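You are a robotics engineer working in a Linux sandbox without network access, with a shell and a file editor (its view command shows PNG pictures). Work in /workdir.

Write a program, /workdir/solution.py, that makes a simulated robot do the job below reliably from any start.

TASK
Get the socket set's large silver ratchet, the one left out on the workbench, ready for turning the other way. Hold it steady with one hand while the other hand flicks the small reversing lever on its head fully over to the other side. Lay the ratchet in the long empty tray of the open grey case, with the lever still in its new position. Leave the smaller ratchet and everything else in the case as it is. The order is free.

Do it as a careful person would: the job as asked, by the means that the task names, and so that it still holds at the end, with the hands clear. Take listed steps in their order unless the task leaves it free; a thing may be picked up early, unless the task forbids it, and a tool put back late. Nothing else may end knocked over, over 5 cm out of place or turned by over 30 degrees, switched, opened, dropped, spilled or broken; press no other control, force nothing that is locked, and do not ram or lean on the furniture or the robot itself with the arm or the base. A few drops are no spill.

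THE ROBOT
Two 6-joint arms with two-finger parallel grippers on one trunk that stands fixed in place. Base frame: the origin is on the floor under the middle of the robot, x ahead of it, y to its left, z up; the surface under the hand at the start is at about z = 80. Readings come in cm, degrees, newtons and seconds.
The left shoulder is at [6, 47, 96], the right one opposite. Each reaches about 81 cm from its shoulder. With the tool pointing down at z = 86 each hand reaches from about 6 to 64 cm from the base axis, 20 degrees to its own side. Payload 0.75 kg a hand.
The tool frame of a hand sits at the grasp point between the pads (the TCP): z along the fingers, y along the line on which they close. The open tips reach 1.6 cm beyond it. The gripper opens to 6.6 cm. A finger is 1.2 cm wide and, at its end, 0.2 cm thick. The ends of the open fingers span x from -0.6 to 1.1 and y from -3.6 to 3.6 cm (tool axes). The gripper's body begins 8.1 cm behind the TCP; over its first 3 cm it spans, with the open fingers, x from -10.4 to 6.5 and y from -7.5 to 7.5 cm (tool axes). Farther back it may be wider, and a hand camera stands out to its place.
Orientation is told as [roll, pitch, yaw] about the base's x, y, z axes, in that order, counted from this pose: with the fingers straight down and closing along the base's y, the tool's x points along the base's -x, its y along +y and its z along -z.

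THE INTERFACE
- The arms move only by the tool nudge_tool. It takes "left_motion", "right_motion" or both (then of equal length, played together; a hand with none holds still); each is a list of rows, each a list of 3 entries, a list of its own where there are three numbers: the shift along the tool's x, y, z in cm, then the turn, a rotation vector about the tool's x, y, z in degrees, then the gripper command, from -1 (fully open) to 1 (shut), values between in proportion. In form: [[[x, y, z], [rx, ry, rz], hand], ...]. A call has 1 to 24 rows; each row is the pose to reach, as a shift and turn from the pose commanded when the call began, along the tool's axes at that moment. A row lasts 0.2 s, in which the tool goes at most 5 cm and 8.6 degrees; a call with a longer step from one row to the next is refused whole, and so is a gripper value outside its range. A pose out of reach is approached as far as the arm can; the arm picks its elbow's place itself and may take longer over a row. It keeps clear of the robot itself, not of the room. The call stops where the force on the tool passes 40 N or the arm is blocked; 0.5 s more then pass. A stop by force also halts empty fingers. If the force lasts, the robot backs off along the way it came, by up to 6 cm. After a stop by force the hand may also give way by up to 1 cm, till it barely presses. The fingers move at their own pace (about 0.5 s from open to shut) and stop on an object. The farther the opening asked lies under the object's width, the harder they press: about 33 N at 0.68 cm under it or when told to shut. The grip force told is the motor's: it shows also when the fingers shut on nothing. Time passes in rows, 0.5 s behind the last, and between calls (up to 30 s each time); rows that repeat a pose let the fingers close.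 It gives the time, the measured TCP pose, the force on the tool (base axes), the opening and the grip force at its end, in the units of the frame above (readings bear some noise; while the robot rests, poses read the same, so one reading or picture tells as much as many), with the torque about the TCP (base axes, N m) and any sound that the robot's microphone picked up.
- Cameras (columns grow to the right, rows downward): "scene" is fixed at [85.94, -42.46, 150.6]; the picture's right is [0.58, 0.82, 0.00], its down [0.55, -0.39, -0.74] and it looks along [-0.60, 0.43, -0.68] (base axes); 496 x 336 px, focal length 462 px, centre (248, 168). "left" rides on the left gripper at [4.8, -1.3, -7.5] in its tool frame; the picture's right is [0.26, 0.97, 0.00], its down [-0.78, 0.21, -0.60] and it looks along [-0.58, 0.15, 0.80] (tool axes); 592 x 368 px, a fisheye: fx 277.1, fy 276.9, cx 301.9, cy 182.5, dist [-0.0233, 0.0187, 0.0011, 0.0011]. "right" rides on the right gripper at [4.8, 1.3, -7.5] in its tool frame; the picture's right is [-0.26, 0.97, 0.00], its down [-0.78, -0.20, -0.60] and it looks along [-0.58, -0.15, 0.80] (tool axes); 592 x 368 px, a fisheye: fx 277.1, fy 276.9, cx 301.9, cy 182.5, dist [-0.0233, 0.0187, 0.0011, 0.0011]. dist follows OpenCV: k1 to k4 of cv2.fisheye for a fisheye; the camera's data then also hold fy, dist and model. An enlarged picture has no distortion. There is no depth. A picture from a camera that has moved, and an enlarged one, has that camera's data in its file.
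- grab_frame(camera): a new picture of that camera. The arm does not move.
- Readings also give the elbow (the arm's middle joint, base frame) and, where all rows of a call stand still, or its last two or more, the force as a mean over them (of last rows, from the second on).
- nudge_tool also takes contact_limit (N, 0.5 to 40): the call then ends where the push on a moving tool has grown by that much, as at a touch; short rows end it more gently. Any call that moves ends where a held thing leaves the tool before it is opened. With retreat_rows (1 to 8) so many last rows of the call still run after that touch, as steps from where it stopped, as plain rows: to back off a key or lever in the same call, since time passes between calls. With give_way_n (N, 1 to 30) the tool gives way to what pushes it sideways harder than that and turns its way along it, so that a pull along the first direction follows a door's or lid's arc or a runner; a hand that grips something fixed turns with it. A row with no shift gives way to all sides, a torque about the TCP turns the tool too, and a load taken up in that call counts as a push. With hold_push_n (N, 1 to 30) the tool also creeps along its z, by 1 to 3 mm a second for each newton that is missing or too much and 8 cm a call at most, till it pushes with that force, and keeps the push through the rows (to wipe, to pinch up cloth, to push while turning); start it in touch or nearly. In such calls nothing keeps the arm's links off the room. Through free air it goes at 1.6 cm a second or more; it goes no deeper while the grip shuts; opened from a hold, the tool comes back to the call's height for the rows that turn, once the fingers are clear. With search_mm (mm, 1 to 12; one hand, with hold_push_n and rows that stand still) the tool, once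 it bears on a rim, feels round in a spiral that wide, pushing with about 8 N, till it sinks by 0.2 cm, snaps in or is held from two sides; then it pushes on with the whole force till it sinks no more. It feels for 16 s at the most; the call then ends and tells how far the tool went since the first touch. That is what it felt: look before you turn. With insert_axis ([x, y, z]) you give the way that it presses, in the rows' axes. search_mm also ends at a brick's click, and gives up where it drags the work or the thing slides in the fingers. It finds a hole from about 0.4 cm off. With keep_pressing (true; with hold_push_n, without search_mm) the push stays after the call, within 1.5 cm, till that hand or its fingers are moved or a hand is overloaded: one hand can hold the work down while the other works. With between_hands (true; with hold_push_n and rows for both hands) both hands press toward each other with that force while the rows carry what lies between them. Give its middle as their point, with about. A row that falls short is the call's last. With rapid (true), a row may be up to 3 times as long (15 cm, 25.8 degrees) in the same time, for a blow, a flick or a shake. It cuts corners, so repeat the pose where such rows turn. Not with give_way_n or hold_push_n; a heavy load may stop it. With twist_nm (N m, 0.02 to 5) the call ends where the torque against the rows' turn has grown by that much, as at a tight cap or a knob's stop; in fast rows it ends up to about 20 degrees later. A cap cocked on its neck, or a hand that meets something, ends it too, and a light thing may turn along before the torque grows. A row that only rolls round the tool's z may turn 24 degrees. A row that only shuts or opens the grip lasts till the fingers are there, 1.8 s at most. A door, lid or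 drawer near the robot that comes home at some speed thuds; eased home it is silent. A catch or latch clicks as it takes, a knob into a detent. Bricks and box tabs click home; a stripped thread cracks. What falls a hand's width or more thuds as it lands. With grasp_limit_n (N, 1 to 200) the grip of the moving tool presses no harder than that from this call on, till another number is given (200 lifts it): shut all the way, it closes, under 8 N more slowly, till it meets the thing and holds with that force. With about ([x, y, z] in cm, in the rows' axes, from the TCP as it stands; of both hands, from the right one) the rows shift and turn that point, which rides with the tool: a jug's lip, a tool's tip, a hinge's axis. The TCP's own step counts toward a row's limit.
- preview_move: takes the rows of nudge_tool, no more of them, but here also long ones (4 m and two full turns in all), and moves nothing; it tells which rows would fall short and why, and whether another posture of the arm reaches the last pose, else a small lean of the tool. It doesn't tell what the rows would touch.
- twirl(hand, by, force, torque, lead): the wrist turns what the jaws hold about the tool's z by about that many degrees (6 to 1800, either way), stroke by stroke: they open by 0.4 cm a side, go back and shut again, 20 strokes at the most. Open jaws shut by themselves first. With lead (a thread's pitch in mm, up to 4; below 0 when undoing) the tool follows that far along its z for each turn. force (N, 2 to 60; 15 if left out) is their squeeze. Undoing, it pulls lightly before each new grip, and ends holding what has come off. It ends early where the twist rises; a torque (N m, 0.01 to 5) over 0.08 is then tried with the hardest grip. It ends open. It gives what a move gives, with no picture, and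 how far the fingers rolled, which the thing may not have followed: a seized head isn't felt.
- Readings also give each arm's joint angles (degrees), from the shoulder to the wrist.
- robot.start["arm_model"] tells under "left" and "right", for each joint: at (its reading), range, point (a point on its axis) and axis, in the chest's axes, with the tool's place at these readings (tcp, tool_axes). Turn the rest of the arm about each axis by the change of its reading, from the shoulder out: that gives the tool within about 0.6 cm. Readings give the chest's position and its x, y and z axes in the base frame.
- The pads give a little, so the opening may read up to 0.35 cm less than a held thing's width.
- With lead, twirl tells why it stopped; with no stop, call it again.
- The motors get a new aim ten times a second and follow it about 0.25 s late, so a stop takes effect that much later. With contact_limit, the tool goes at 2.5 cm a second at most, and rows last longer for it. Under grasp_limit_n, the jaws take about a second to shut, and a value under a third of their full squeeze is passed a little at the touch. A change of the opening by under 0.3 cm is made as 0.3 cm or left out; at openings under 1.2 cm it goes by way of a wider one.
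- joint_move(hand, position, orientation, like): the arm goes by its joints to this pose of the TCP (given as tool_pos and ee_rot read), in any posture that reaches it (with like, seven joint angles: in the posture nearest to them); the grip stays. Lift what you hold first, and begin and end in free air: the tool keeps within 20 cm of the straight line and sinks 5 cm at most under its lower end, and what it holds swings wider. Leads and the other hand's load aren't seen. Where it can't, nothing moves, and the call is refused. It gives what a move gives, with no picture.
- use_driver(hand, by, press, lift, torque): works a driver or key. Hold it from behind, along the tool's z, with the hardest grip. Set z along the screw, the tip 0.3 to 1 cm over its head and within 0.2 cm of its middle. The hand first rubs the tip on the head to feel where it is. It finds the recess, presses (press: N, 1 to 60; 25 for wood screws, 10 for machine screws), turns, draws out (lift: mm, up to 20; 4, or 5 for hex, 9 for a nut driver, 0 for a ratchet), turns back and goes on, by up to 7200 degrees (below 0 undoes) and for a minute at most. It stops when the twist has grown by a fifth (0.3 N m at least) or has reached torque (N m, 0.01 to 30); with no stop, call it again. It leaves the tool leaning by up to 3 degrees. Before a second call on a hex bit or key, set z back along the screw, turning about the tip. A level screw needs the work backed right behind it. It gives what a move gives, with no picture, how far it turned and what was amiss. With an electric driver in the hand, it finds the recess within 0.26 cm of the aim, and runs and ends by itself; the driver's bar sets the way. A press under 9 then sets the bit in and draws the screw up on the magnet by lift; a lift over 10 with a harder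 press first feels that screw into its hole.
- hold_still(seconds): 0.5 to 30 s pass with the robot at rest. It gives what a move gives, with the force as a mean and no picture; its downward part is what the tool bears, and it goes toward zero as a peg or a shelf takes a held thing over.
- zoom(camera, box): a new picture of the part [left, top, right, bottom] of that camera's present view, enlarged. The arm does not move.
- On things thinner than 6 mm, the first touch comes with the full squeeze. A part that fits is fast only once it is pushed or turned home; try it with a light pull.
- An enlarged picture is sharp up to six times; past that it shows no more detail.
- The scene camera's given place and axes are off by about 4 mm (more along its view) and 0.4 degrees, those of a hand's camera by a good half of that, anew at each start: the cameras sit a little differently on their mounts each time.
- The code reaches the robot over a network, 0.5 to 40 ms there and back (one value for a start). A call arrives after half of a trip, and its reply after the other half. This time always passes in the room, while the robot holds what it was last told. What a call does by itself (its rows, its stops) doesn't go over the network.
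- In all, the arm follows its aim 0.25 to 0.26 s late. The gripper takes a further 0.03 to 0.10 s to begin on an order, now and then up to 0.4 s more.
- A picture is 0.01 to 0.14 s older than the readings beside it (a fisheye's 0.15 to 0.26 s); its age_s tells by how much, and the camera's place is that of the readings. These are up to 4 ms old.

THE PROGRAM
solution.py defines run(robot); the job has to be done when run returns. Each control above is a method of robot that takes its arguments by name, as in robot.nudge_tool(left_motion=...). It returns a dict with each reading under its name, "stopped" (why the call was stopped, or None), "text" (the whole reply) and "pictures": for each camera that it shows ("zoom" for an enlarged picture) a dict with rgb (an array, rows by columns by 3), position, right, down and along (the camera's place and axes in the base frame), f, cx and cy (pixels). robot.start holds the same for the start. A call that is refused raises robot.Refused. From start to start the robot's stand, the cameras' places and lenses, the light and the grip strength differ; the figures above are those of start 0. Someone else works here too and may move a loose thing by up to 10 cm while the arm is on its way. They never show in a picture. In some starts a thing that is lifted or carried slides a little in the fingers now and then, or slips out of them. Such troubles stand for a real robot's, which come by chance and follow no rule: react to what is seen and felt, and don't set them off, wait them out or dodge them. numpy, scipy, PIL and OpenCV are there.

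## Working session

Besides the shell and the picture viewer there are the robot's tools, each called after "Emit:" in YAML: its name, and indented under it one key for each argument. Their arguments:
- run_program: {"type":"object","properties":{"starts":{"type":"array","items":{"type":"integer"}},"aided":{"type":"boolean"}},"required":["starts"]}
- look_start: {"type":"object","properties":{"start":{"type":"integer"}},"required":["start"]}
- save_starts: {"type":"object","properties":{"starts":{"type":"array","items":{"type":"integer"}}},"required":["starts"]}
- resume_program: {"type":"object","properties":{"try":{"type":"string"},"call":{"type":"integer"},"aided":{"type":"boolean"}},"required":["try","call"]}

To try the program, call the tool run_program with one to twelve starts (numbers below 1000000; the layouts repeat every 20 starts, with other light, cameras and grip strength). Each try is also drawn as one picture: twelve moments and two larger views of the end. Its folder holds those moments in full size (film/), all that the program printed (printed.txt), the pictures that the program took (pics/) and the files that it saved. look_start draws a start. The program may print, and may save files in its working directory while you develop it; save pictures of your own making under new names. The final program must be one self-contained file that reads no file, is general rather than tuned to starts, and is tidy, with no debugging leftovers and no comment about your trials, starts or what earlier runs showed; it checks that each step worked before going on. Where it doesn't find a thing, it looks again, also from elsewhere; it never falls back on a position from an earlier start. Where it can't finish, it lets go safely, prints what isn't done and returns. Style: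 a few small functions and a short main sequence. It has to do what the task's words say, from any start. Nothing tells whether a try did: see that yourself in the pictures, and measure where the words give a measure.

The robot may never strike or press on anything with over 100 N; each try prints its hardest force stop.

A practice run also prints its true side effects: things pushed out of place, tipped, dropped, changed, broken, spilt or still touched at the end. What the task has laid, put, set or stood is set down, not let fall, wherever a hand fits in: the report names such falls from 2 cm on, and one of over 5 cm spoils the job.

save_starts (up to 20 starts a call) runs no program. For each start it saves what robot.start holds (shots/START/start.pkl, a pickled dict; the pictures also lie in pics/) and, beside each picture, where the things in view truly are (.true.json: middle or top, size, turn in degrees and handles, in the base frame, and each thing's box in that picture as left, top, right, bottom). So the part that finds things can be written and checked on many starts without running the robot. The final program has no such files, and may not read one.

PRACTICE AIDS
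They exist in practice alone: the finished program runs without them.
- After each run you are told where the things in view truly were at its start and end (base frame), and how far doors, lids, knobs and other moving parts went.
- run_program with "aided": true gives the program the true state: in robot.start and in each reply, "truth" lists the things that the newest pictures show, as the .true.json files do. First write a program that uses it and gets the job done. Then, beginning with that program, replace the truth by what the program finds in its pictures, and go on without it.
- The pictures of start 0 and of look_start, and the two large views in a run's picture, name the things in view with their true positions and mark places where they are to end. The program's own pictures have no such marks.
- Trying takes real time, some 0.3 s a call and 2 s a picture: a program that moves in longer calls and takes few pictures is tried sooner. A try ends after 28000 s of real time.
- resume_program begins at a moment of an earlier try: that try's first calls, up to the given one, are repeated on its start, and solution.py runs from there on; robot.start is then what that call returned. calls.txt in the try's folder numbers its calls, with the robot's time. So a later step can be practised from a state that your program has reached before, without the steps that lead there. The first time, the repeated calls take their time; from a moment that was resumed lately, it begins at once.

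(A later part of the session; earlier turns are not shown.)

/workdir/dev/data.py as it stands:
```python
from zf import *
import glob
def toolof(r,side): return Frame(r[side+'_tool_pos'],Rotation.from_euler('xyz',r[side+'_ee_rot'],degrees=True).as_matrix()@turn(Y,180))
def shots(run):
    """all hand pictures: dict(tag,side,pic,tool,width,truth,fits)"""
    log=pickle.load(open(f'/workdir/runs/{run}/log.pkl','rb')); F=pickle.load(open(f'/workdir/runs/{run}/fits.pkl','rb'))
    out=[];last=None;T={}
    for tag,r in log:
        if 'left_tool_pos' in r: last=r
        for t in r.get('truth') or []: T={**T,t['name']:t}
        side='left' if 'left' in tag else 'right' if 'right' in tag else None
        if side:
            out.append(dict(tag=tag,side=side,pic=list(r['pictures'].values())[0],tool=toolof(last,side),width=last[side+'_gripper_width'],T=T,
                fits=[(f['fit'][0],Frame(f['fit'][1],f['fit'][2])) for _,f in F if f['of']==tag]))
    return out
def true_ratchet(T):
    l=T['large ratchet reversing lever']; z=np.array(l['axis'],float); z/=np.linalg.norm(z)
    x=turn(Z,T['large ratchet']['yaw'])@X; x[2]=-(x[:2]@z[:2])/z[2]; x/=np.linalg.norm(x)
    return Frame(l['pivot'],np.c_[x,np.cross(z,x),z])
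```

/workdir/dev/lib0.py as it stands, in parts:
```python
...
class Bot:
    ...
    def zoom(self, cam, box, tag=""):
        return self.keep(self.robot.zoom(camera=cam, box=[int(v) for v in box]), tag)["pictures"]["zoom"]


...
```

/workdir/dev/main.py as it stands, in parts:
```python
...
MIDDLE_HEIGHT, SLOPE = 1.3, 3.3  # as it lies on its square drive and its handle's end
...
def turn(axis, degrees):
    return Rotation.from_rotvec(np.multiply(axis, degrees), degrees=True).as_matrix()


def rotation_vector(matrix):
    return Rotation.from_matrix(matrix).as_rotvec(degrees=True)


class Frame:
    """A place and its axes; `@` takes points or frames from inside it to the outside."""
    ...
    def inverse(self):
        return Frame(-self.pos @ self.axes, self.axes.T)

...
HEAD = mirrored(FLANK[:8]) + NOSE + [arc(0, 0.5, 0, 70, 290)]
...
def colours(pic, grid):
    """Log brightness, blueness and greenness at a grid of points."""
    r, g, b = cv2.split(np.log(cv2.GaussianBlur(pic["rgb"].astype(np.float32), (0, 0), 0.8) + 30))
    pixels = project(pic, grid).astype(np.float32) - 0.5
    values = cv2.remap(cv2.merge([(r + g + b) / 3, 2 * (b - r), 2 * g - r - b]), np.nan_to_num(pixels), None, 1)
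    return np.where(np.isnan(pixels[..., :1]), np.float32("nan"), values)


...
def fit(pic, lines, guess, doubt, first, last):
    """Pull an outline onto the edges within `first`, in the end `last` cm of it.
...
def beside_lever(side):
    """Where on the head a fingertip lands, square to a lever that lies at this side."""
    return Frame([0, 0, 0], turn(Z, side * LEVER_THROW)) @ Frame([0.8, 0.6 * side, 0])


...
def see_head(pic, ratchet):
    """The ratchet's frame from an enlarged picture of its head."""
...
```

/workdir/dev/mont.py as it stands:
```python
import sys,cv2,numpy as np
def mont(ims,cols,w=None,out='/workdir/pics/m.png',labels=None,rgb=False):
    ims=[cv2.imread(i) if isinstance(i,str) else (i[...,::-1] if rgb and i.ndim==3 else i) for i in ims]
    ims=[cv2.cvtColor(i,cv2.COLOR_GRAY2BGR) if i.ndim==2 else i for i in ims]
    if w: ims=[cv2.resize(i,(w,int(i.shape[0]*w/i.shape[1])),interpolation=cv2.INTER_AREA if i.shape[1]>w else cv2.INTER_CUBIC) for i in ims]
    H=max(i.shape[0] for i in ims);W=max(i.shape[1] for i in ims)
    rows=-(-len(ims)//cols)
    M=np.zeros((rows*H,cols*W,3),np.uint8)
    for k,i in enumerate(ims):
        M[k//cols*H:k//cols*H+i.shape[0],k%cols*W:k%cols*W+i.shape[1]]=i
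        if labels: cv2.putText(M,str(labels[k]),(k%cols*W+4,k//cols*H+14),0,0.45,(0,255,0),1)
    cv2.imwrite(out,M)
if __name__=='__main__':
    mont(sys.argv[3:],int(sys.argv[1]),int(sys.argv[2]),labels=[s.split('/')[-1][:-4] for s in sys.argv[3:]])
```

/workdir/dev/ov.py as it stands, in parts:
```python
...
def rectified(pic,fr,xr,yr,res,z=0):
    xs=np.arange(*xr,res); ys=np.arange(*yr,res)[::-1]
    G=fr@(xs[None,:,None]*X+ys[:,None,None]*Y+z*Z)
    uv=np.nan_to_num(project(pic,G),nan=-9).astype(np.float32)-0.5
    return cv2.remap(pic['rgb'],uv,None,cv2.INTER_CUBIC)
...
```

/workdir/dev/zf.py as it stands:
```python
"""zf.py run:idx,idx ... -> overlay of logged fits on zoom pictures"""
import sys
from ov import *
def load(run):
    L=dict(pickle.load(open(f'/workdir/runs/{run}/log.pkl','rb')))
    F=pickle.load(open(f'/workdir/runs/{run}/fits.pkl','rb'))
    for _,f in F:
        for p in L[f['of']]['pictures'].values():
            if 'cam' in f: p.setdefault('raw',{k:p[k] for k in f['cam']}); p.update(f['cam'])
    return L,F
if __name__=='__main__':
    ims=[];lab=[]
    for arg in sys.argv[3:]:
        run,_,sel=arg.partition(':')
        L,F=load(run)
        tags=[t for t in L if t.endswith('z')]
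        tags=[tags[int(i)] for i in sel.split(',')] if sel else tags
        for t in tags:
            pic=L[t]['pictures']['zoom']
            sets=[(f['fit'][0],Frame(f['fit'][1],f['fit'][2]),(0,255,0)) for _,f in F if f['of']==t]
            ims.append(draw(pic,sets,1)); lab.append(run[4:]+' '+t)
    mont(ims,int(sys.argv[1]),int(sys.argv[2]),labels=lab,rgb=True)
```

View /workdir/pics/m.png

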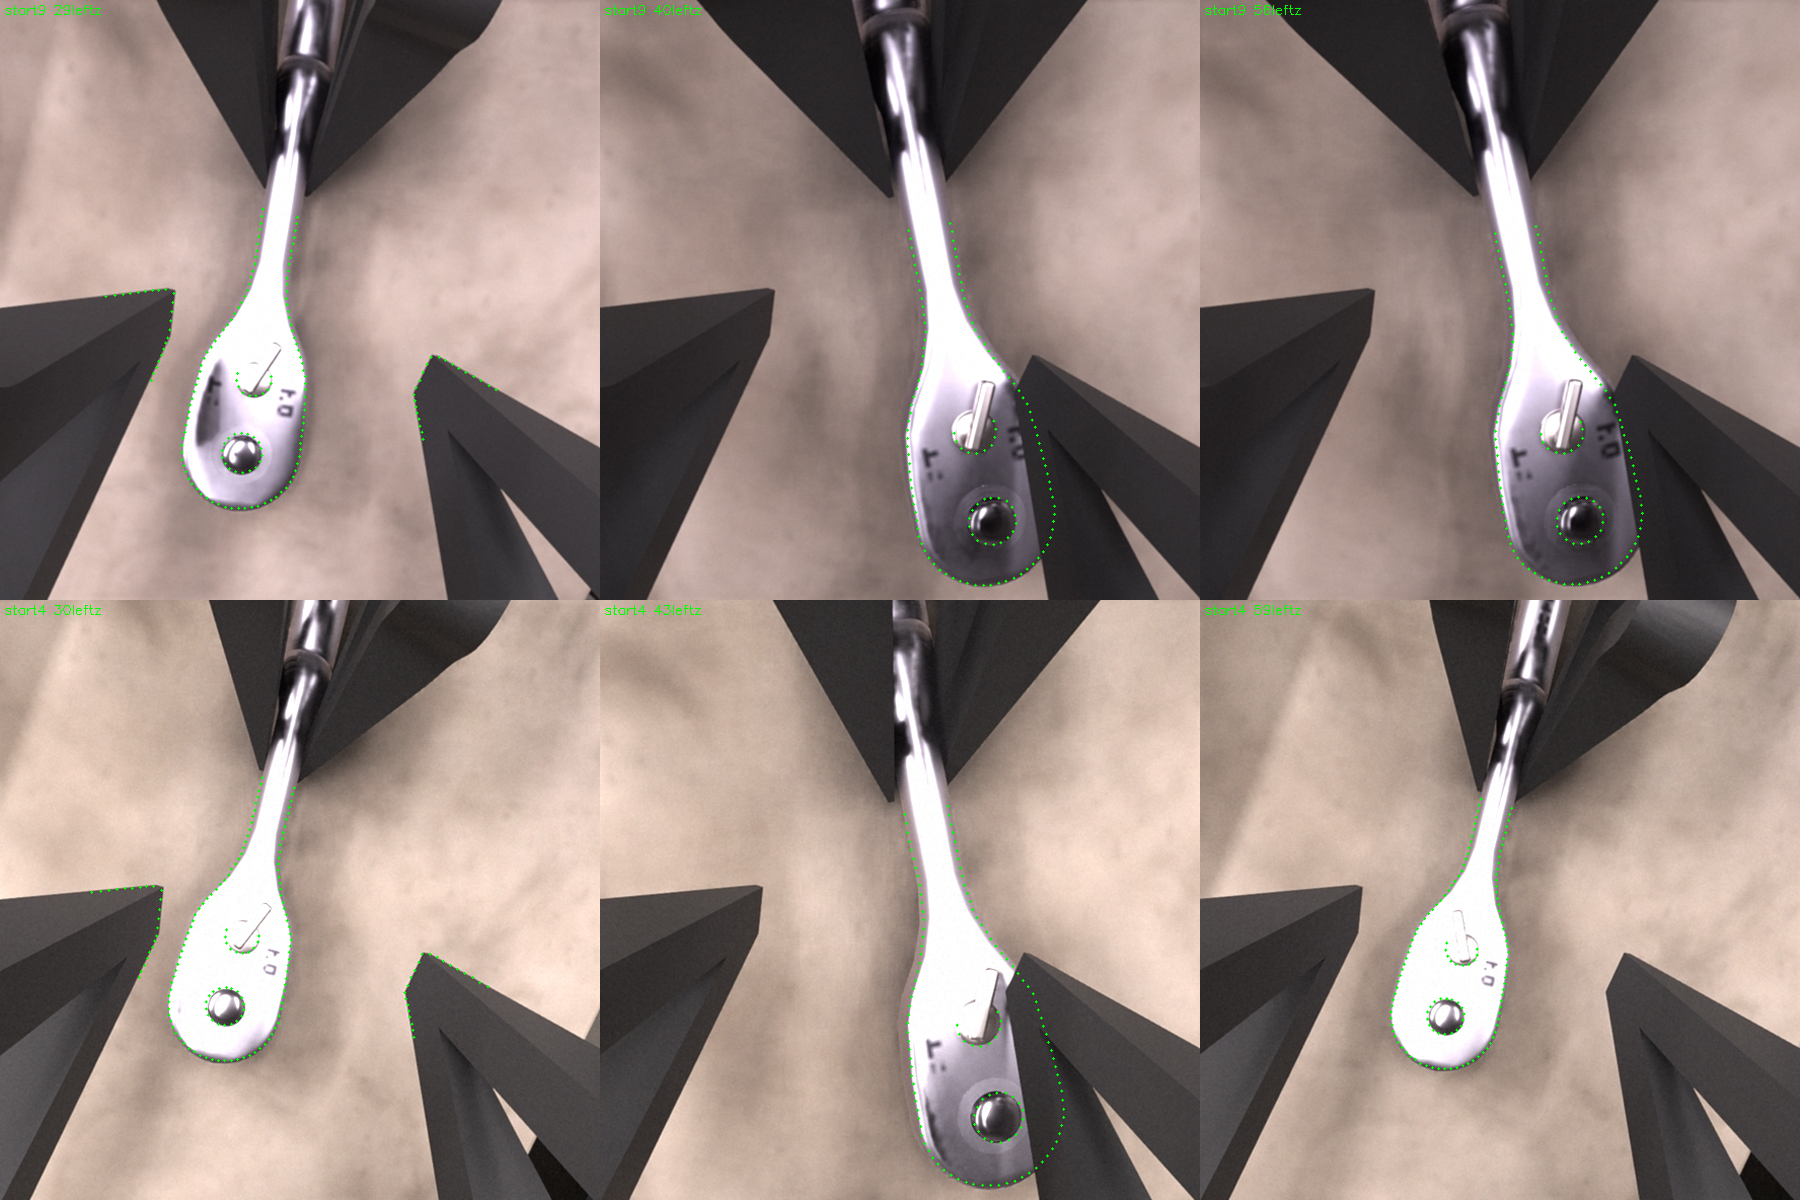

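```bash
cd /workdir; sed -n 36,46p runs/010_start9/calls.txt | cut -c1-150; python - <<'EOF'
import json
for s in (0,4,9,14):
    d=json.load(open(f'shots/{s}/pics/000_scene.true.json'))['things']
    print([ (t['name'],t.get('size')) for t in d if t['name']=='large ratchet'])
EOF
cat > solution.py <<'EOF'
import numpy as np
def run(robot):
    p=robot.start.get("pictures")
    pic=robot.grab_frame(camera="scene")["pictures"]["scene"]
    r=(np.array([39,-4,88])-pic["position"])@np.array([pic["right"],pic["down"],pic["along"]]).T
    u=r[:2]/r[2]*pic["f"]+[pic["cx"],pic["cy"]]
    robot.zoom(camera="scene",box=[int(u[0]-110),int(u[1]-80),int(u[0]+110),int(u[1]+70)])
    robot.zoom(camera="scene",box=[int(u[0]-40),int(u[1]-10),int(u[0]+40),int(u[1]+50)])
    robot.grab_frame(camera="right")
    robot.grab_frame(camera="left")
EOF
```

```text
36 50.5 s nudge_tool
37 51.5 s nudge_tool
38 52.4 s nudge_tool
39 53.3 s nudge_tool
40 53.4 s zoom
41 55.2 s nudge_tool
42 56.3 s nudge_tool
43 57.5 s nudge_tool
44 59.4 s nudge_tool
45 59.4 s zoom
46 61.7 s nudge_tool
[('large ratchet', [20.4, 3.5, 1.6])]
[('large ratchet', [20.4, 3.5, 1.6])]
[('large ratchet', [20.4, 3.5, 1.6])]
[('large ratchet', [20.4, 3.5, 1.6])]
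```

Emit:
resume_program:
  try: "010_start9"
  call: 41
  aided: true

```text
start 9: the program ran to its end; ended at 55 s after 5 calls; force stops 0; side effects: big ratchet is still touched; picture: runs/011_start9/film.png
truly, at the start (base frame, cm): large ratchet middle [39.5, -9.4, 81.3], turned -80.0 degrees; large ratchet reversing lever middle [38.3, -3.5, 82.5], turned to -24.0 degrees (shut -24.0, open 24.0); case parts tray top [61.9, -5.0, 80.8], turned -90.0 degrees; large ratchet release button middle [38.0, -1.2, 82.6], slid to -0.0 (shut 0.0, open 0.2); quarter drive socket middle [56.4, -26.8, 82.6], turned -21.0 degrees; quarter drive socket middle [57.9, -26.8, 82.6], turned -173.0 degrees; quarter drive socket middle [59.4, -26.8, 82.6], turned 159.0 degrees; quarter drive socket middle [60.9, -26.8, 82.6], turned -12.0 degrees; quarter drive socket middle [62.5, -26.8, 82.6], turned 81.0 degrees; quarter drive socket middle [64.2, -26.8, 82.6], turned 153.0 degrees; quarter drive socket middle [66.0, -26.8, 82.6], turned 87.0 degrees; quarter drive socket middle [67.9, -26.8, 82.6], turned -115.0 degrees; quarter drive socket middle [70.0, -26.8, 82.6], turned 6.0 degrees; steel parts dish middle [62.0, -48.0, 82.1], turned -90.0 degrees; quarter drive socket middle [56.4, 17.0, 82.6], turned 98.0 degrees; quarter drive socket middle [57.8, 17.0, 82.6], turned -9.0 degrees
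truly, at the end (base frame, cm): large ratchet middle [39.1, -9.5, 81.4], turned -80.0 degrees; large ratchet reversing lever middle [37.9, -3.6, 82.5], turned to -24.0 degrees (shut -24.0, open 24.0); case parts tray top [61.9, -5.0, 80.8], turned -90.0 degrees; large ratchet release button middle [37.6, -1.2, 82.6], slid to -0.0 (shut 0.0, open 0.2); large ratchet square drive middle [37.7, -1.1, 80.9], turned to 0.0 degrees (shut 0.0, open 360.0); quarter drive socket middle [56.4, -26.8, 82.6], turned -21.0 degrees; quarter drive socket middle [57.9, -26.8, 82.6], turned -173.0 degrees; quarter drive socket middle [59.4, -26.8, 82.6], turned 159.0 degrees; quarter drive socket middle [56.4, 17.0, 82.6], turned 98.0 degrees; quarter drive socket middle [60.9, -26.8, 82.6], turned -12.0 degrees; quarter drive socket middle [57.8, 17.0, 82.6], turned -9.0 degrees; quarter drive socket middle [59.2, 17.0, 82.6], turned 36.0 degrees; quarter drive socket middle [60.7, 17.0, 82.6], turned -105.0 degrees; socket set case middle [67.7, -5.0, 81.9], turned -90.0 degrees; quarter drive socket middle [62.4, 17.0, 82.6], turned 90.0 degrees; small ratchet middle [70.2, 5.2, 83.0], turned -90.0 degrees
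truly, parts that move: large ratchet reversing lever turns from -24 (shut) to 24 (open) degrees: -24 at the start, -24 to -24 on the way, -24 at the end; large ratchet release button slides from 0 (shut) to 2 (open) mm: -0 at the start, -0 to -0 on the way, -0 at the end; bench parts drawer slides from 0 (shut) to 330 (open) mm: 0 at the start, 0 to 0 on the way, 0 at the end; large ratchet square drive turns from 0 (shut) to 360 (open) degrees: 0 at the start, 0 to 0 on the way, 0 at the end
```

Emit:
resume_program:
  try: "010_start9"
  call: 40

```text
start 9: the program ran to its end; ended at 54 s after 5 calls; force stops 0; side effects: big ratchet is still touched; picture: runs/012_start9/film.png
truly, at the start (base frame, cm): large ratchet middle [39.5, -9.4, 81.3], turned -80.0 degrees; large ratchet reversing lever middle [38.3, -3.5, 82.5], turned to -24.0 degrees (shut -24.0, open 24.0); case parts tray top [61.9, -5.0, 80.8], turned -90.0 degrees; large ratchet release button middle [38.0, -1.2, 82.6], slid to -0.0 (shut 0.0, open 0.2); quarter drive socket middle [56.4, -26.8, 82.6], turned -21.0 degrees; quarter drive socket middle [57.9, -26.8, 82.6], turned -173.0 degrees; quarter drive socket middle [59.4, -26.8, 82.6], turned 159.0 degrees; quarter drive socket middle [60.9, -26.8, 82.6], turned -12.0 degrees; quarter drive socket middle [62.5, -26.8, 82.6], turned 81.0 degrees; quarter drive socket middle [64.2, -26.8, 82.6], turned 153.0 degrees; quarter drive socket middle [66.0, -26.8, 82.6], turned 87.0 degrees; quarter drive socket middle [67.9, -26.8, 82.6], turned -115.0 degrees; quarter drive socket middle [70.0, -26.8, 82.6], turned 6.0 degrees; steel parts dish middle [62.0, -48.0, 82.1], turned -90.0 degrees; quarter drive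 socket middle [56.4, 17.0, 82.6], turned 98.0 degrees; quarter drive socket middle [57.8, 17.0, 82.6], turned -9.0 degrees
truly, at the end (base frame, cm): large ratchet middle [39.1, -9.5, 81.4], turned -80.0 degrees; large ratchet reversing lever middle [37.9, -3.6, 82.5], turned to -24.0 degrees (shut -24.0, open 24.0); case parts tray top [61.9, -5.0, 80.8], turned -90.0 degrees; large ratchet release button middle [37.6, -1.2, 82.6], slid to -0.0 (shut 0.0, open 0.2); quarter drive socket middle [56.4, -26.8, 82.6], turned -21.0 degrees; quarter drive socket middle [57.9, -26.8, 82.6], turned -173.0 degrees; quarter drive socket middle [59.4, -26.8, 82.6], turned 159.0 degrees; quarter drive socket middle [56.4, 17.0, 82.6], turned 98.0 degrees; quarter drive socket middle [60.9, -26.8, 82.6], turned -12.0 degrees; quarter drive socket middle [57.8, 17.0, 82.6], turned -9.0 degrees; quarter drive socket middle [59.2, 17.0, 82.6], turned 36.0 degrees; quarter drive socket middle [60.7, 17.0, 82.6], turned -105.0 degrees; socket set case middle [67.7, -5.0, 81.9], turned -90.0 degrees; quarter drive socket middle [62.4, 17.0, 82.6], turned 90.0 degrees; small ratchet middle [70.2, 5.2, 83.0], turned -90.0 degrees; quarter drive socket middle [64.1, 17.0, 82.6], turned 88.0 degrees
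truly, parts that move: large ratchet reversing lever turns from -24 (shut) to 24 (open) degrees: -24 at the start, -24 to -24 on the way, -24 at the end; large ratchet release button slides from 0 (shut) to 2 (open) mm: -0 at the start, -0 to -0 on the way, -0 at the end; bench parts drawer slides from 0 (shut) to 330 (open) mm: 0 at the start, 0 to 0 on the way, 0 at the end
```

```bash
cd /workdir/dev; ls ../runs/012_start9/pics | tail -12; python - <<'EOF'
import glob,cv2
from mont import mont
fs=sorted(glob.glob('/workdir/runs/012_start9/pics/*.png'))[-4:]
mont([cv2.imread(f) for f in fs],2,900,labels=[f[-20:] for f in fs])
EOF
```

```text
050_zoom.json
050_zoom.png
051_scene.json
051_scene.png
052_zoom.json
052_zoom.png
053_zoom.json
053_zoom.png
054_right.json
054_right.png
055_left.json
055_left.png
```

View /workdir/pics/m.png

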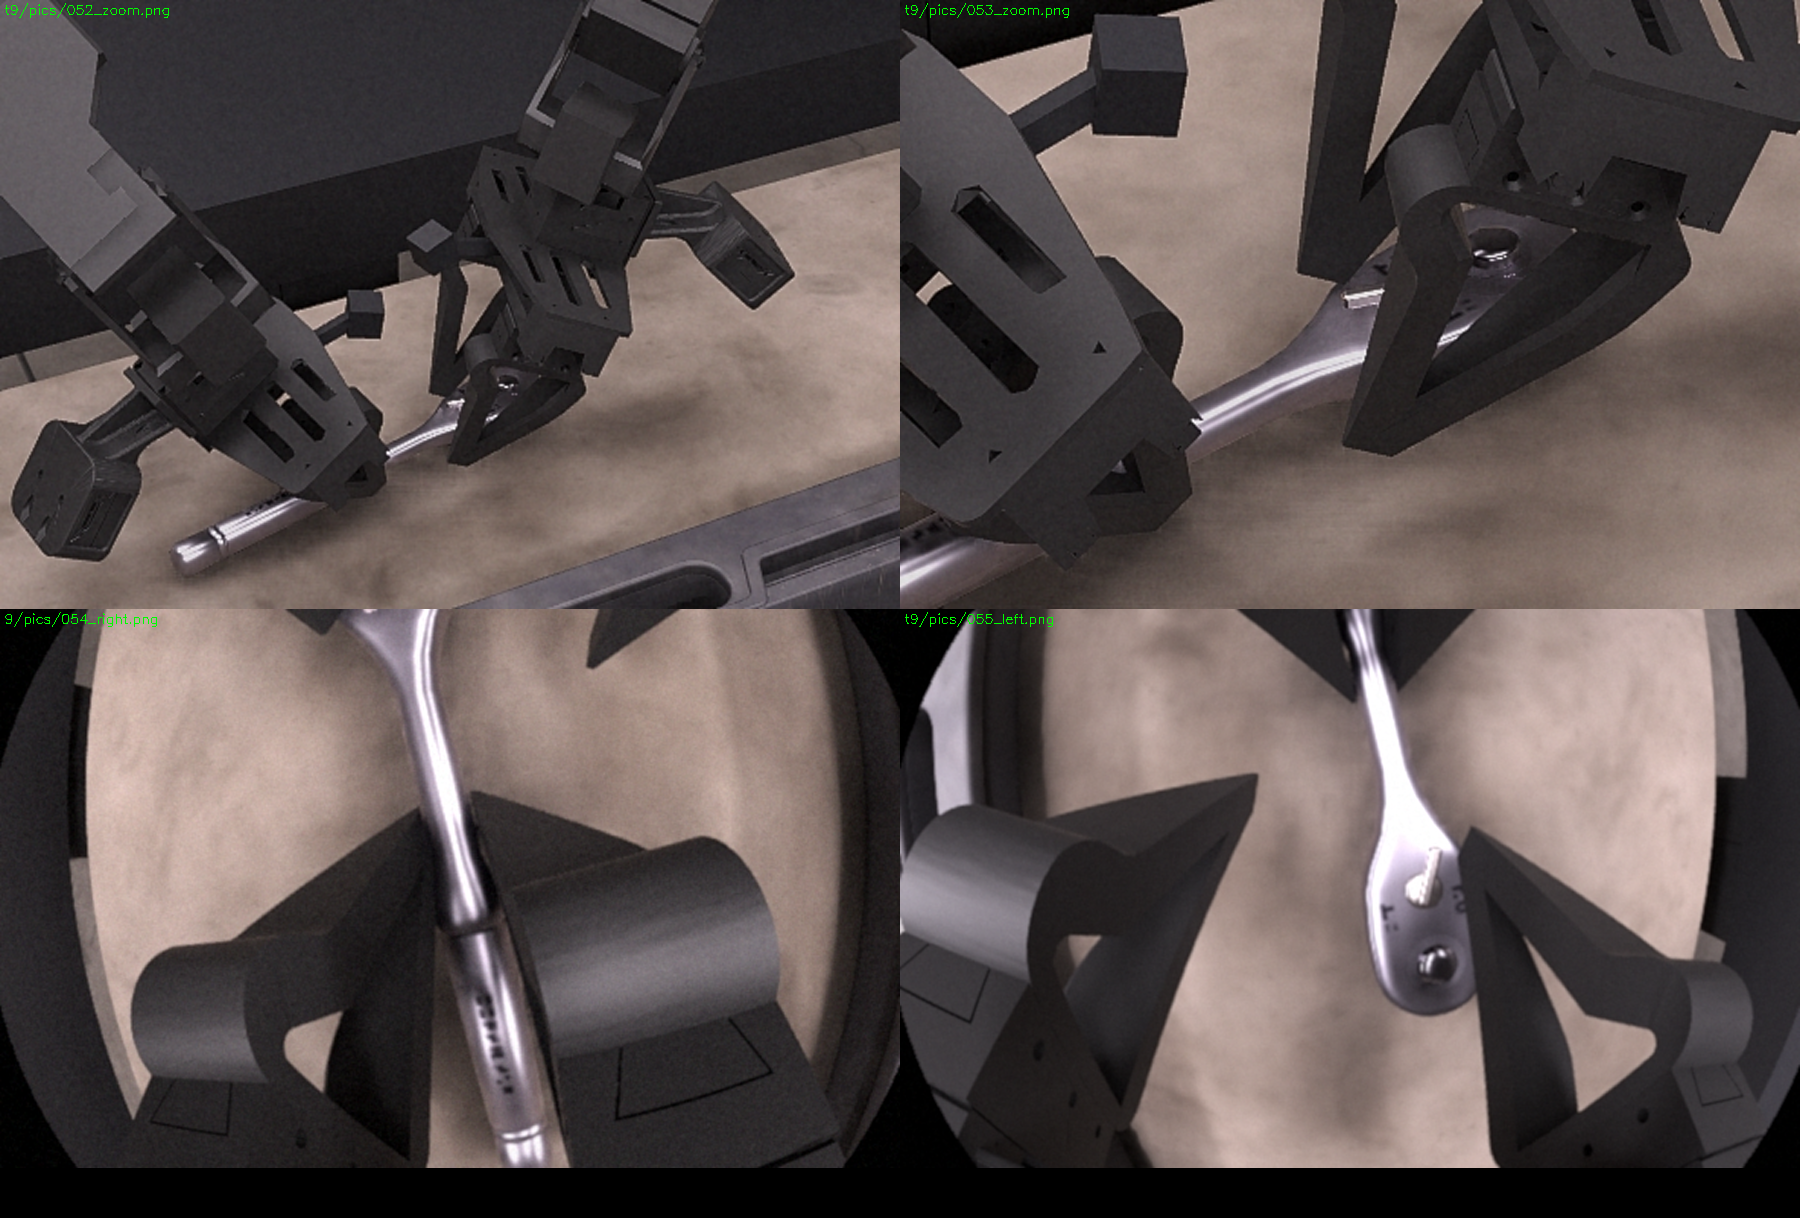

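```bash
cd /workdir/dev; cat > probe.py <<'EOF'
def run(robot):
    np.set_printoptions(precision=2,suppress=True,linewidth=200)
    st=robot.hold_still(seconds=0.5)
    def tool(r): return Frame(r['left_tool_pos'],Rotation.from_euler('xyz',r['left_ee_rot'],degrees=True).as_matrix()@turn(Y,180))
    T=tool(st); guess=Frame(T@[-0.2,2.78,1.73]+[0.8,0.8,-0.5],turn(Z,-80)@turn(Y,SLOPE))
    for k in range(7):
        pic=robot.zoom(camera='left',box=[190,60,450,320])
        tr={t['name']:t for t in pic.get('truth') or []}
        pic=pic['pictures']['zoom']
        guess=see_head(pic,guess)
        print(k,T.pos,st['left_wrist_force'],st['left_joint angles'],'tip',(guess@beside_lever(-1)).inverse()@(T@[-0.2,2.78,1.73]),'head',guess.pos,tr.get('large ratchet reversing lever',{}).get('axis'))
        d=T.axes.T@(-0.15*Z)
        st=robot.nudge_tool(left_motion=[[d.tolist(),[0,0,0],1-2*5.4/6.6]]*2); T=tool(st)
EOF
cat main.py probe.py > ../solution.py
```

```text
(no output)
```

Emit:
resume_program:
  try: "010_start9"
  call: 40
  aided: true

```text
start 9: the program ran to its end; ended at 63 s after 15 calls; force stops 0; side effects: big ratchet is still touched; picture: runs/013_start9/film.png
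truly, at the start (base frame, cm): large ratchet middle [39.5, -9.4, 81.3], turned -80.0 degrees; large ratchet reversing lever middle [38.3, -3.5, 82.5], turned to -24.0 degrees (shut -24.0, open 24.0); case parts tray top [61.9, -5.0, 80.8], turned -90.0 degrees; large ratchet release button middle [38.0, -1.2, 82.6], slid to -0.0 (shut 0.0, open 0.2); quarter drive socket middle [56.4, -26.8, 82.6], turned -21.0 degrees; quarter drive socket middle [57.9, -26.8, 82.6], turned -173.0 degrees; quarter drive socket middle [59.4, -26.8, 82.6], turned 159.0 degrees; quarter drive socket middle [60.9, -26.8, 82.6], turned -12.0 degrees; quarter drive socket middle [62.5, -26.8, 82.6], turned 81.0 degrees; quarter drive socket middle [64.2, -26.8, 82.6], turned 153.0 degrees; quarter drive socket middle [66.0, -26.8, 82.6], turned 87.0 degrees; quarter drive socket middle [67.9, -26.8, 82.6], turned -115.0 degrees; quarter drive socket middle [70.0, -26.8, 82.6], turned 6.0 degrees; steel parts dish middle [62.0, -48.0, 82.1], turned -90.0 degrees; quarter drive socket middle [56.4, 17.0, 82.6], turned 98.0 degrees; quarter drive socket middle [57.8, 17.0, 82.6], turned -9.0 degrees
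truly, at the end (base frame, cm): large ratchet middle [39.1, -9.5, 81.4], turned -80.0 degrees; large ratchet reversing lever middle [37.9, -3.6, 82.5], turned to -24.0 degrees (shut -24.0, open 24.0); case parts tray top [61.9, -5.0, 80.8], turned -90.0 degrees; large ratchet release button middle [37.6, -1.2, 82.6], slid to -0.0 (shut 0.0, open 0.2); quarter drive socket middle [56.4, -26.8, 82.6], turned -21.0 degrees; quarter drive socket middle [57.9, -26.8, 82.6], turned -173.0 degrees; quarter drive socket middle [59.4, -26.8, 82.6], turned 159.0 degrees; quarter drive socket middle [60.9, -26.8, 82.6], turned -12.0 degrees; quarter drive socket middle [56.4, 17.0, 82.6], turned 98.0 degrees; quarter drive socket middle [57.8, 17.0, 82.6], turned -9.0 degrees; quarter drive socket middle [59.2, 17.0, 82.6], turned 36.0 degrees; quarter drive socket middle [60.7, 17.0, 82.6], turned -105.0 degrees; socket set case middle [67.7, -5.0, 81.9], turned -90.0 degrees; quarter drive socket middle [62.4, 17.0, 82.6], turned 90.0 degrees; small ratchet middle [70.2, 5.2, 83.0], turned -90.0 degrees; quarter drive socket middle [64.1, 17.0, 82.6], turned 88.0 degrees
truly, parts that move: large ratchet reversing lever turns from -24 (shut) to 24 (open) degrees: -24 at the start, -24 to -24 on the way, -24 at the end; large ratchet release button slides from 0 (shut) to 2 (open) mm: -0 at the start, -0 to -0 on the way, -0 at the end
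0 [40.51 -4.02 85.67] [3.0, -1.0, 7.6] [48.2, 48.9, 0.0, 57.2, 29.1, 59.1, 112.0] tip [0.26 0.11 0.55] head [38.38 -3.08 83.56] [-0.06, -0.07, 1.0]
1 [40.5  -4.03 85.66] [-11.4, 10.8, 7.3] [48.1, 48.9, 0.0, 57.2, 29.3, 59.1, 111.5] tip [0.28 0.12 0.5 ] head [38.35 -3.05 83.59] [-0.06, -0.07, 1.0]
2 [40.51 -4.04 85.66] [-8.7, 10.5, 9.5] [48.1, 49.0, 0.0, 57.2, 29.4, 59.1, 111.3] tip [0.28 0.12 0.53] head [38.37 -3.07 83.57] [-0.06, -0.07, 1.0]
3 [40.52 -4.05 85.65] [-8.9, 10.0, 9.8] [48.1, 49.0, 0.0, 57.2, 29.4, 59.1, 111.3] tip [0.3  0.12 0.52] head [38.39 -3.07 83.57] [-0.06, -0.07, 1.0]
4 [40.56 -4.15 85.65] [0.7, 0.9, 12.6] [48.1, 49.0, 0.0, 57.2, 29.6, 58.8, 111.1] tip [0.38 0.18 0.52] head [38.37 -3.07 83.56] [-0.06, -0.07, 1.0]
5 [40.6  -4.16 85.63] [10.6, -9.8, 15.4] [48.0, 49.0, 0.0, 57.3, 30.0, 58.7, 111.0] tip [0.4  0.2  0.51] head [38.41 -3.08 83.57] [-0.06, -0.07, 1.0]
6 [40.6  -4.16 85.63] [4.5, -4.1, 16.2] [48.0, 49.0, 0.0, 57.3, 30.0, 58.6, 110.9] tip [0.4  0.21 0.53] head [38.41 -3.07 83.55] [-0.06, -0.07, 1.0]
```

```bash
cd /workdir/dev; cat > t1.py <<'EOF'
from data import *
import re
runs=sorted(r.split('/')[-1] for r in glob.glob('/workdir/runs/010_*')+glob.glob('/workdir/runs/008_*'))+['009_start3','009_start6']
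C=[]
for run in runs:
    S={s['tag']:s for s in shots(run)}
    tip=None
    for line in open(f'/workdir/runs/{run}/notes.txt'):
        m=re.match(r'\s*(\d+) see_fingertip \[(.*)\]',line)
        if m: tip=np.array(m[2].split(),float)
        m=re.match(r'\s*(\d+) touch left True',line)
        if m: C.append((run,S[m[1]+'leftz'],tip))
spot=beside_lever(-1)
for run,s,tip in C:
    f0=s['fits'][0][1]; out=''
    P=s['tool']@tip
    for doubt in ([0.5,0.5,1.5,0.5,2,4],[0.5,0.5,1.5,0.5,8,4],[0.5,0.5,1.5,4,8,4]):
        f=Frame(f0.pos,turn(Z,f0.yaw)@turn(Y,SLOPE))
        f,sh=fit(s['pic'],HEAD,f,doubt,0.4,0.15)
        F=(f@spot).inverse(); p=F@P; c=F@s['pic']['position']; q=p+(p-c)*p[2]/(c[2]-p[2])
        w=rotation_vector((turn(Z,f.yaw)@turn(Y,SLOPE)).T@f.axes)
        out+=f' | {p} ray {q[:2]} r/p {w[0]:.1f} {w[1]:.1f}'
    print(run,s['tag'],'%.1f'%s['tool'].pos[2],out)
EOF
python t1.py
```

```text
008_start1 78leftz 84.4  | [0.35 0.13 0.23] ray [0.38 0.04] r/p 0.0 0.1 | [0.34 0.14 0.29] ray [0.38 0.03] r/p -0.0 1.1 | [0.34 0.14 0.29] ray [0.38 0.03] r/p 0.1 1.1
008_start2 41leftz 83.7  | [0.24 0.41 0.07] ray [0.25 0.38] r/p 0.0 0.3 | [0.22 0.43 0.17] ray [0.24 0.37] r/p -0.0 2.5 | [0.22 0.43 0.17] ray [0.25 0.37] r/p -0.3 2.5
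010_start0 39leftz 83.0  | [-0.23  0.08  0.18] ray [-0.22  0.02] r/p -0.0 0.2 | [-0.25  0.09  0.22] ray [-0.23  0.01] r/p -0.0 1.6 | [-0.25  0.09  0.22] ray [-0.23  0.01] r/p 0.1 1.6
010_start4 43leftz 83.6  | [-0.05  0.16  0.03] ray [-0.05  0.15] r/p -0.0 0.1 | [-0.07  0.17  0.06] ray [-0.06  0.15] r/p -0.0 1.3 | [-0.07  0.17  0.07] ray [-0.06  0.15] r/p 0.1 1.3
010_start5 42leftz 85.3  | [-0.02 -0.01  0.38] ray [ 0.   -0.13] r/p 0.0 -0.0 | [-0.02 -0.01  0.37] ray [ 0.01 -0.13] r/p 0.0 -0.1 | [-0.02 -0.01  0.37] ray [ 0.01 -0.13] r/p -0.2 -0.1
010_start7 42leftz 83.5  | [-0.06 -0.05  0.08] ray [-0.05 -0.08] r/p -0.0 0.2 | [-0.07 -0.04  0.12] ray [-0.06 -0.08] r/p -0.0 1.6 | [-0.07 -0.04  0.12] ray [-0.06 -0.08] r/p -0.1 1.7
010_start8 44leftz 83.8  | [0.16 0.17 0.13] ray [0.17 0.12] r/p -0.0 0.1 | [0.14 0.17 0.16] ray [0.16 0.12] r/p -0.1 1.5 | [0.14 0.17 0.16] ray [0.16 0.12] r/p -0.2 1.5
010_start9 40leftz 85.7  | [0.2  0.09 0.49] ray [ 0.24 -0.09] r/p -0.0 0.0 | [0.2  0.09 0.49] ray [ 0.24 -0.09] r/p -0.0 0.1 | [0.2  0.09 0.49] ray [ 0.24 -0.09] r/p 0.0 0.1
010_start9 56leftz 85.6  | [ 0.31 -0.18  0.71] ray [ 0.36 -0.44] r/p -0.0 0.1 | [ 0.3  -0.18  0.73] ray [ 0.36 -0.44] r/p -0.0 0.6 | [ 0.3  -0.18  0.74] ray [ 0.36 -0.44] r/p 0.4 0.6
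010_start9 71leftz 85.7  | [0.26 0.08 0.48] ray [ 0.3  -0.09] r/p -0.0 -0.0 | [0.27 0.08 0.46] ray [ 0.3  -0.09] r/p -0.0 -0.3 | [0.27 0.07 0.46] ray [ 0.3  -0.09] r/p -0.1 -0.3
010_start9 87leftz 85.7  | [0.21 0.02 0.44] ray [ 0.24 -0.13] r/p -0.0 -0.1 | [0.21 0.02 0.42] ray [ 0.25 -0.13] r/p -0.0 -0.4 | [0.21 0.02 0.42] ray [ 0.25 -0.13] r/p -0.1 -0.4
010_start9 102leftz 85.6  | [ 0.26 -0.15  0.68] ray [ 0.31 -0.4 ] r/p 0.0 0.1 | [ 0.25 -0.15  0.7 ] ray [ 0.31 -0.4 ] r/p -0.0 0.7 | [ 0.25 -0.15  0.71] ray [ 0.31 -0.4 ] r/p 0.4 0.6
010_start9 158leftz 85.6  | [ 0.27 -0.02  0.43] ray [ 0.3  -0.18] r/p -0.0 0.0 | [ 0.27 -0.02  0.44] ray [ 0.3  -0.18] r/p -0.0 0.1 | [ 0.27 -0.02  0.45] ray [ 0.3  -0.18] r/p 0.1 0.1
009_start3 121leftz 83.3  | [0.25 0.35 0.07] ray [0.25 0.33] r/p 0.0 0.3 | [0.22 0.37 0.17] ray [0.24 0.31] r/p -0.0 2.6 | [0.22 0.37 0.17] ray [0.24 0.31] r/p 0.2 2.5
009_start6 97leftz 82.7  | [0.33 0.45 0.1 ] ray [0.34 0.41] r/p 0.0 0.2 | [0.3  0.46 0.18] ray [0.34 0.4 ] r/p -0.0 2.2 | [0.3  0.46 0.16] ray [0.33 0.4 ] r/p 0.6 2.2
```

```bash
cd /workdir/dev; cat > t2.py <<'EOF'
from data import *
def prof(pic,ratchet,order=2,step=1,blur=0):
    bar = np.linspace(-0.1, 1.15, 24)[:, None, None] * X + np.linspace(-0.35, 0.35, 29)[None, :, None] * Y + 0.2 * Z
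    angles = np.arange(-36, 37, 2)
    strips = colours(pic, np.vstack([ratchet @ (bar @ turn(Z, angle).T) for angle in angles]))[..., 0]
    return angles,np.linalg.norm(np.diff(strips.reshape(len(angles), *bar.shape[:2]).mean(1), 2), axis=1)
ims=[];lab=[]
for run in sorted(r.split('/')[-1] for r in glob.glob('/workdir/runs/010_*')):
    L,F=load(run)
    for s in shots(run):
        if s['tag'].endswith('z') and s['fits']:
            pic=L[s['tag']]['pictures']['zoom']; fr=s['fits'][0][1]
            h=(fr.inverse()@pic['position'])[2]-10.3
            if h<2 : continue
            a,c=prof(pic,fr)
            now=s['T']['large ratchet reversing lever']['now']
            print(run,s['tag'],'h %.1f'%h,now,a[c.argmax()],'max %.3f ratio %.1f'%(c.max(),c.max()/np.median(c)))
            ims.append(rectified(pic,fr,(-0.8,1.8),(-1.3,1.3),0.015,0.2)); lab.append(f"{run[-1]} {s['tag'][:-4]} {c.max()/np.median(c):.1f} h{h:.1f}")
mont(ims,10,170,labels=lab,rgb=True)
EOF
python t2.py | awk '{printf "%s | ", $0; if (NR%2==0) print ""}'
```

```text
010_start0 29leftz h 4.6 -24.0 -24 max 0.300 ratio 12.6 | 010_start0 31leftz h 3.5 -24.0 -24 max 0.299 ratio 11.0 | 
010_start0 33leftz h 2.2 -24.0 -24 max 0.302 ratio 11.3 | 010_start0 56leftz h 4.6 24.0 24 max 0.155 ratio 9.0 | 
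010_start0 111rightz h 13.4 24.0 24 max 0.601 ratio 13.8 | 010_start4 30leftz h 4.7 -24.0 -24 max 0.151 ratio 14.8 | 
010_start4 32leftz h 3.1 -24.0 -24 max 0.248 ratio 9.9 | 010_start4 59leftz h 5.2 24.0 24 max 0.047 ratio 3.5 | 
010_start4 101leftz h 5.3 24.0 24 max 0.059 ratio 5.1 | 010_start4 161rightz h 11.5 24.0 24 max 0.465 ratio 13.0 | 
010_start5 32leftz h 4.0 -24.0 -24 max 0.170 ratio 12.1 | 010_start5 34leftz h 3.4 -24.0 -24 max 0.230 ratio 10.5 | 
010_start5 36leftz h 2.1 -24.0 -24 max 0.240 ratio 10.3 | 010_start5 58leftz h 4.7 24.0 24 max 0.048 ratio 5.3 | 
010_start5 112rightz h 12.9 24.0 24 max 0.434 ratio 13.1 | 010_start7 30leftz h 5.2 -24.0 -24 max 0.369 ratio 13.1 | 
010_start7 32leftz h 2.9 -24.0 -24 max 0.453 ratio 11.4 | 010_start7 59leftz h 5.3 24.0 24 max 0.124 ratio 6.1 | 
010_start7 158rightz h 11.7 23.6 -32 max 0.009 ratio 1.9 | 010_start8 30leftz h 6.3 -24.0 -24 max 0.279 ratio 10.5 | 
010_start8 32leftz h 2.8 -24.0 -24 max 0.466 ratio 12.5 | 010_start8 62leftz h 6.0 24.0 24 max 0.104 ratio 5.4 | 
010_start8 122rightz h 12.7 24.0 24 max 0.545 ratio 12.0 | 010_start9 29leftz h 3.8 -24.0 -24 max 0.201 ratio 14.3 | 
010_start9 31leftz h 2.4 -24.0 -24 max 0.229 ratio 9.2 | 010_start9 45leftz h 5.6 -24.0 -24 max 0.172 ratio 12.8 | 
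010_start9 47leftz h 2.3 -24.0 -24 max 0.237 ratio 9.5 | 010_start9 60leftz h 5.6 -24.0 -24 max 0.146 ratio 11.9 | 
010_start9 62leftz h 2.9 -24.0 -24 max 0.247 ratio 7.6 | 010_start9 75leftz h 5.5 -24.0 -24 max 0.177 ratio 13.6 | 
010_start9 77leftz h 2.6 -24.0 -24 max 0.254 ratio 7.9 | 010_start9 92leftz h 5.5 -24.0 -24 max 0.153 ratio 13.3 | 
010_start9 94leftz h 3.0 -24.0 -24 max 0.239 ratio 8.8 | 010_start9 96leftz h 2.1 -24.0 -24 max 0.271 ratio 6.4 | 
010_start9 106leftz h 5.6 -24.0 -24 max 0.154 ratio 13.3 | 010_start9 146leftz h 3.5 -24.0 -24 max 0.219 ratio 17.7 | 
010_start9 148leftz h 2.5 -24.0 -26 max 0.249 ratio 8.0 | 010_start9 175leftz h 5.6 23.9 24 max 0.094 ratio 7.2 | 
010_start9 223rightz h 12.1 24.0 24 max 0.465 ratio 13.5 | 
```

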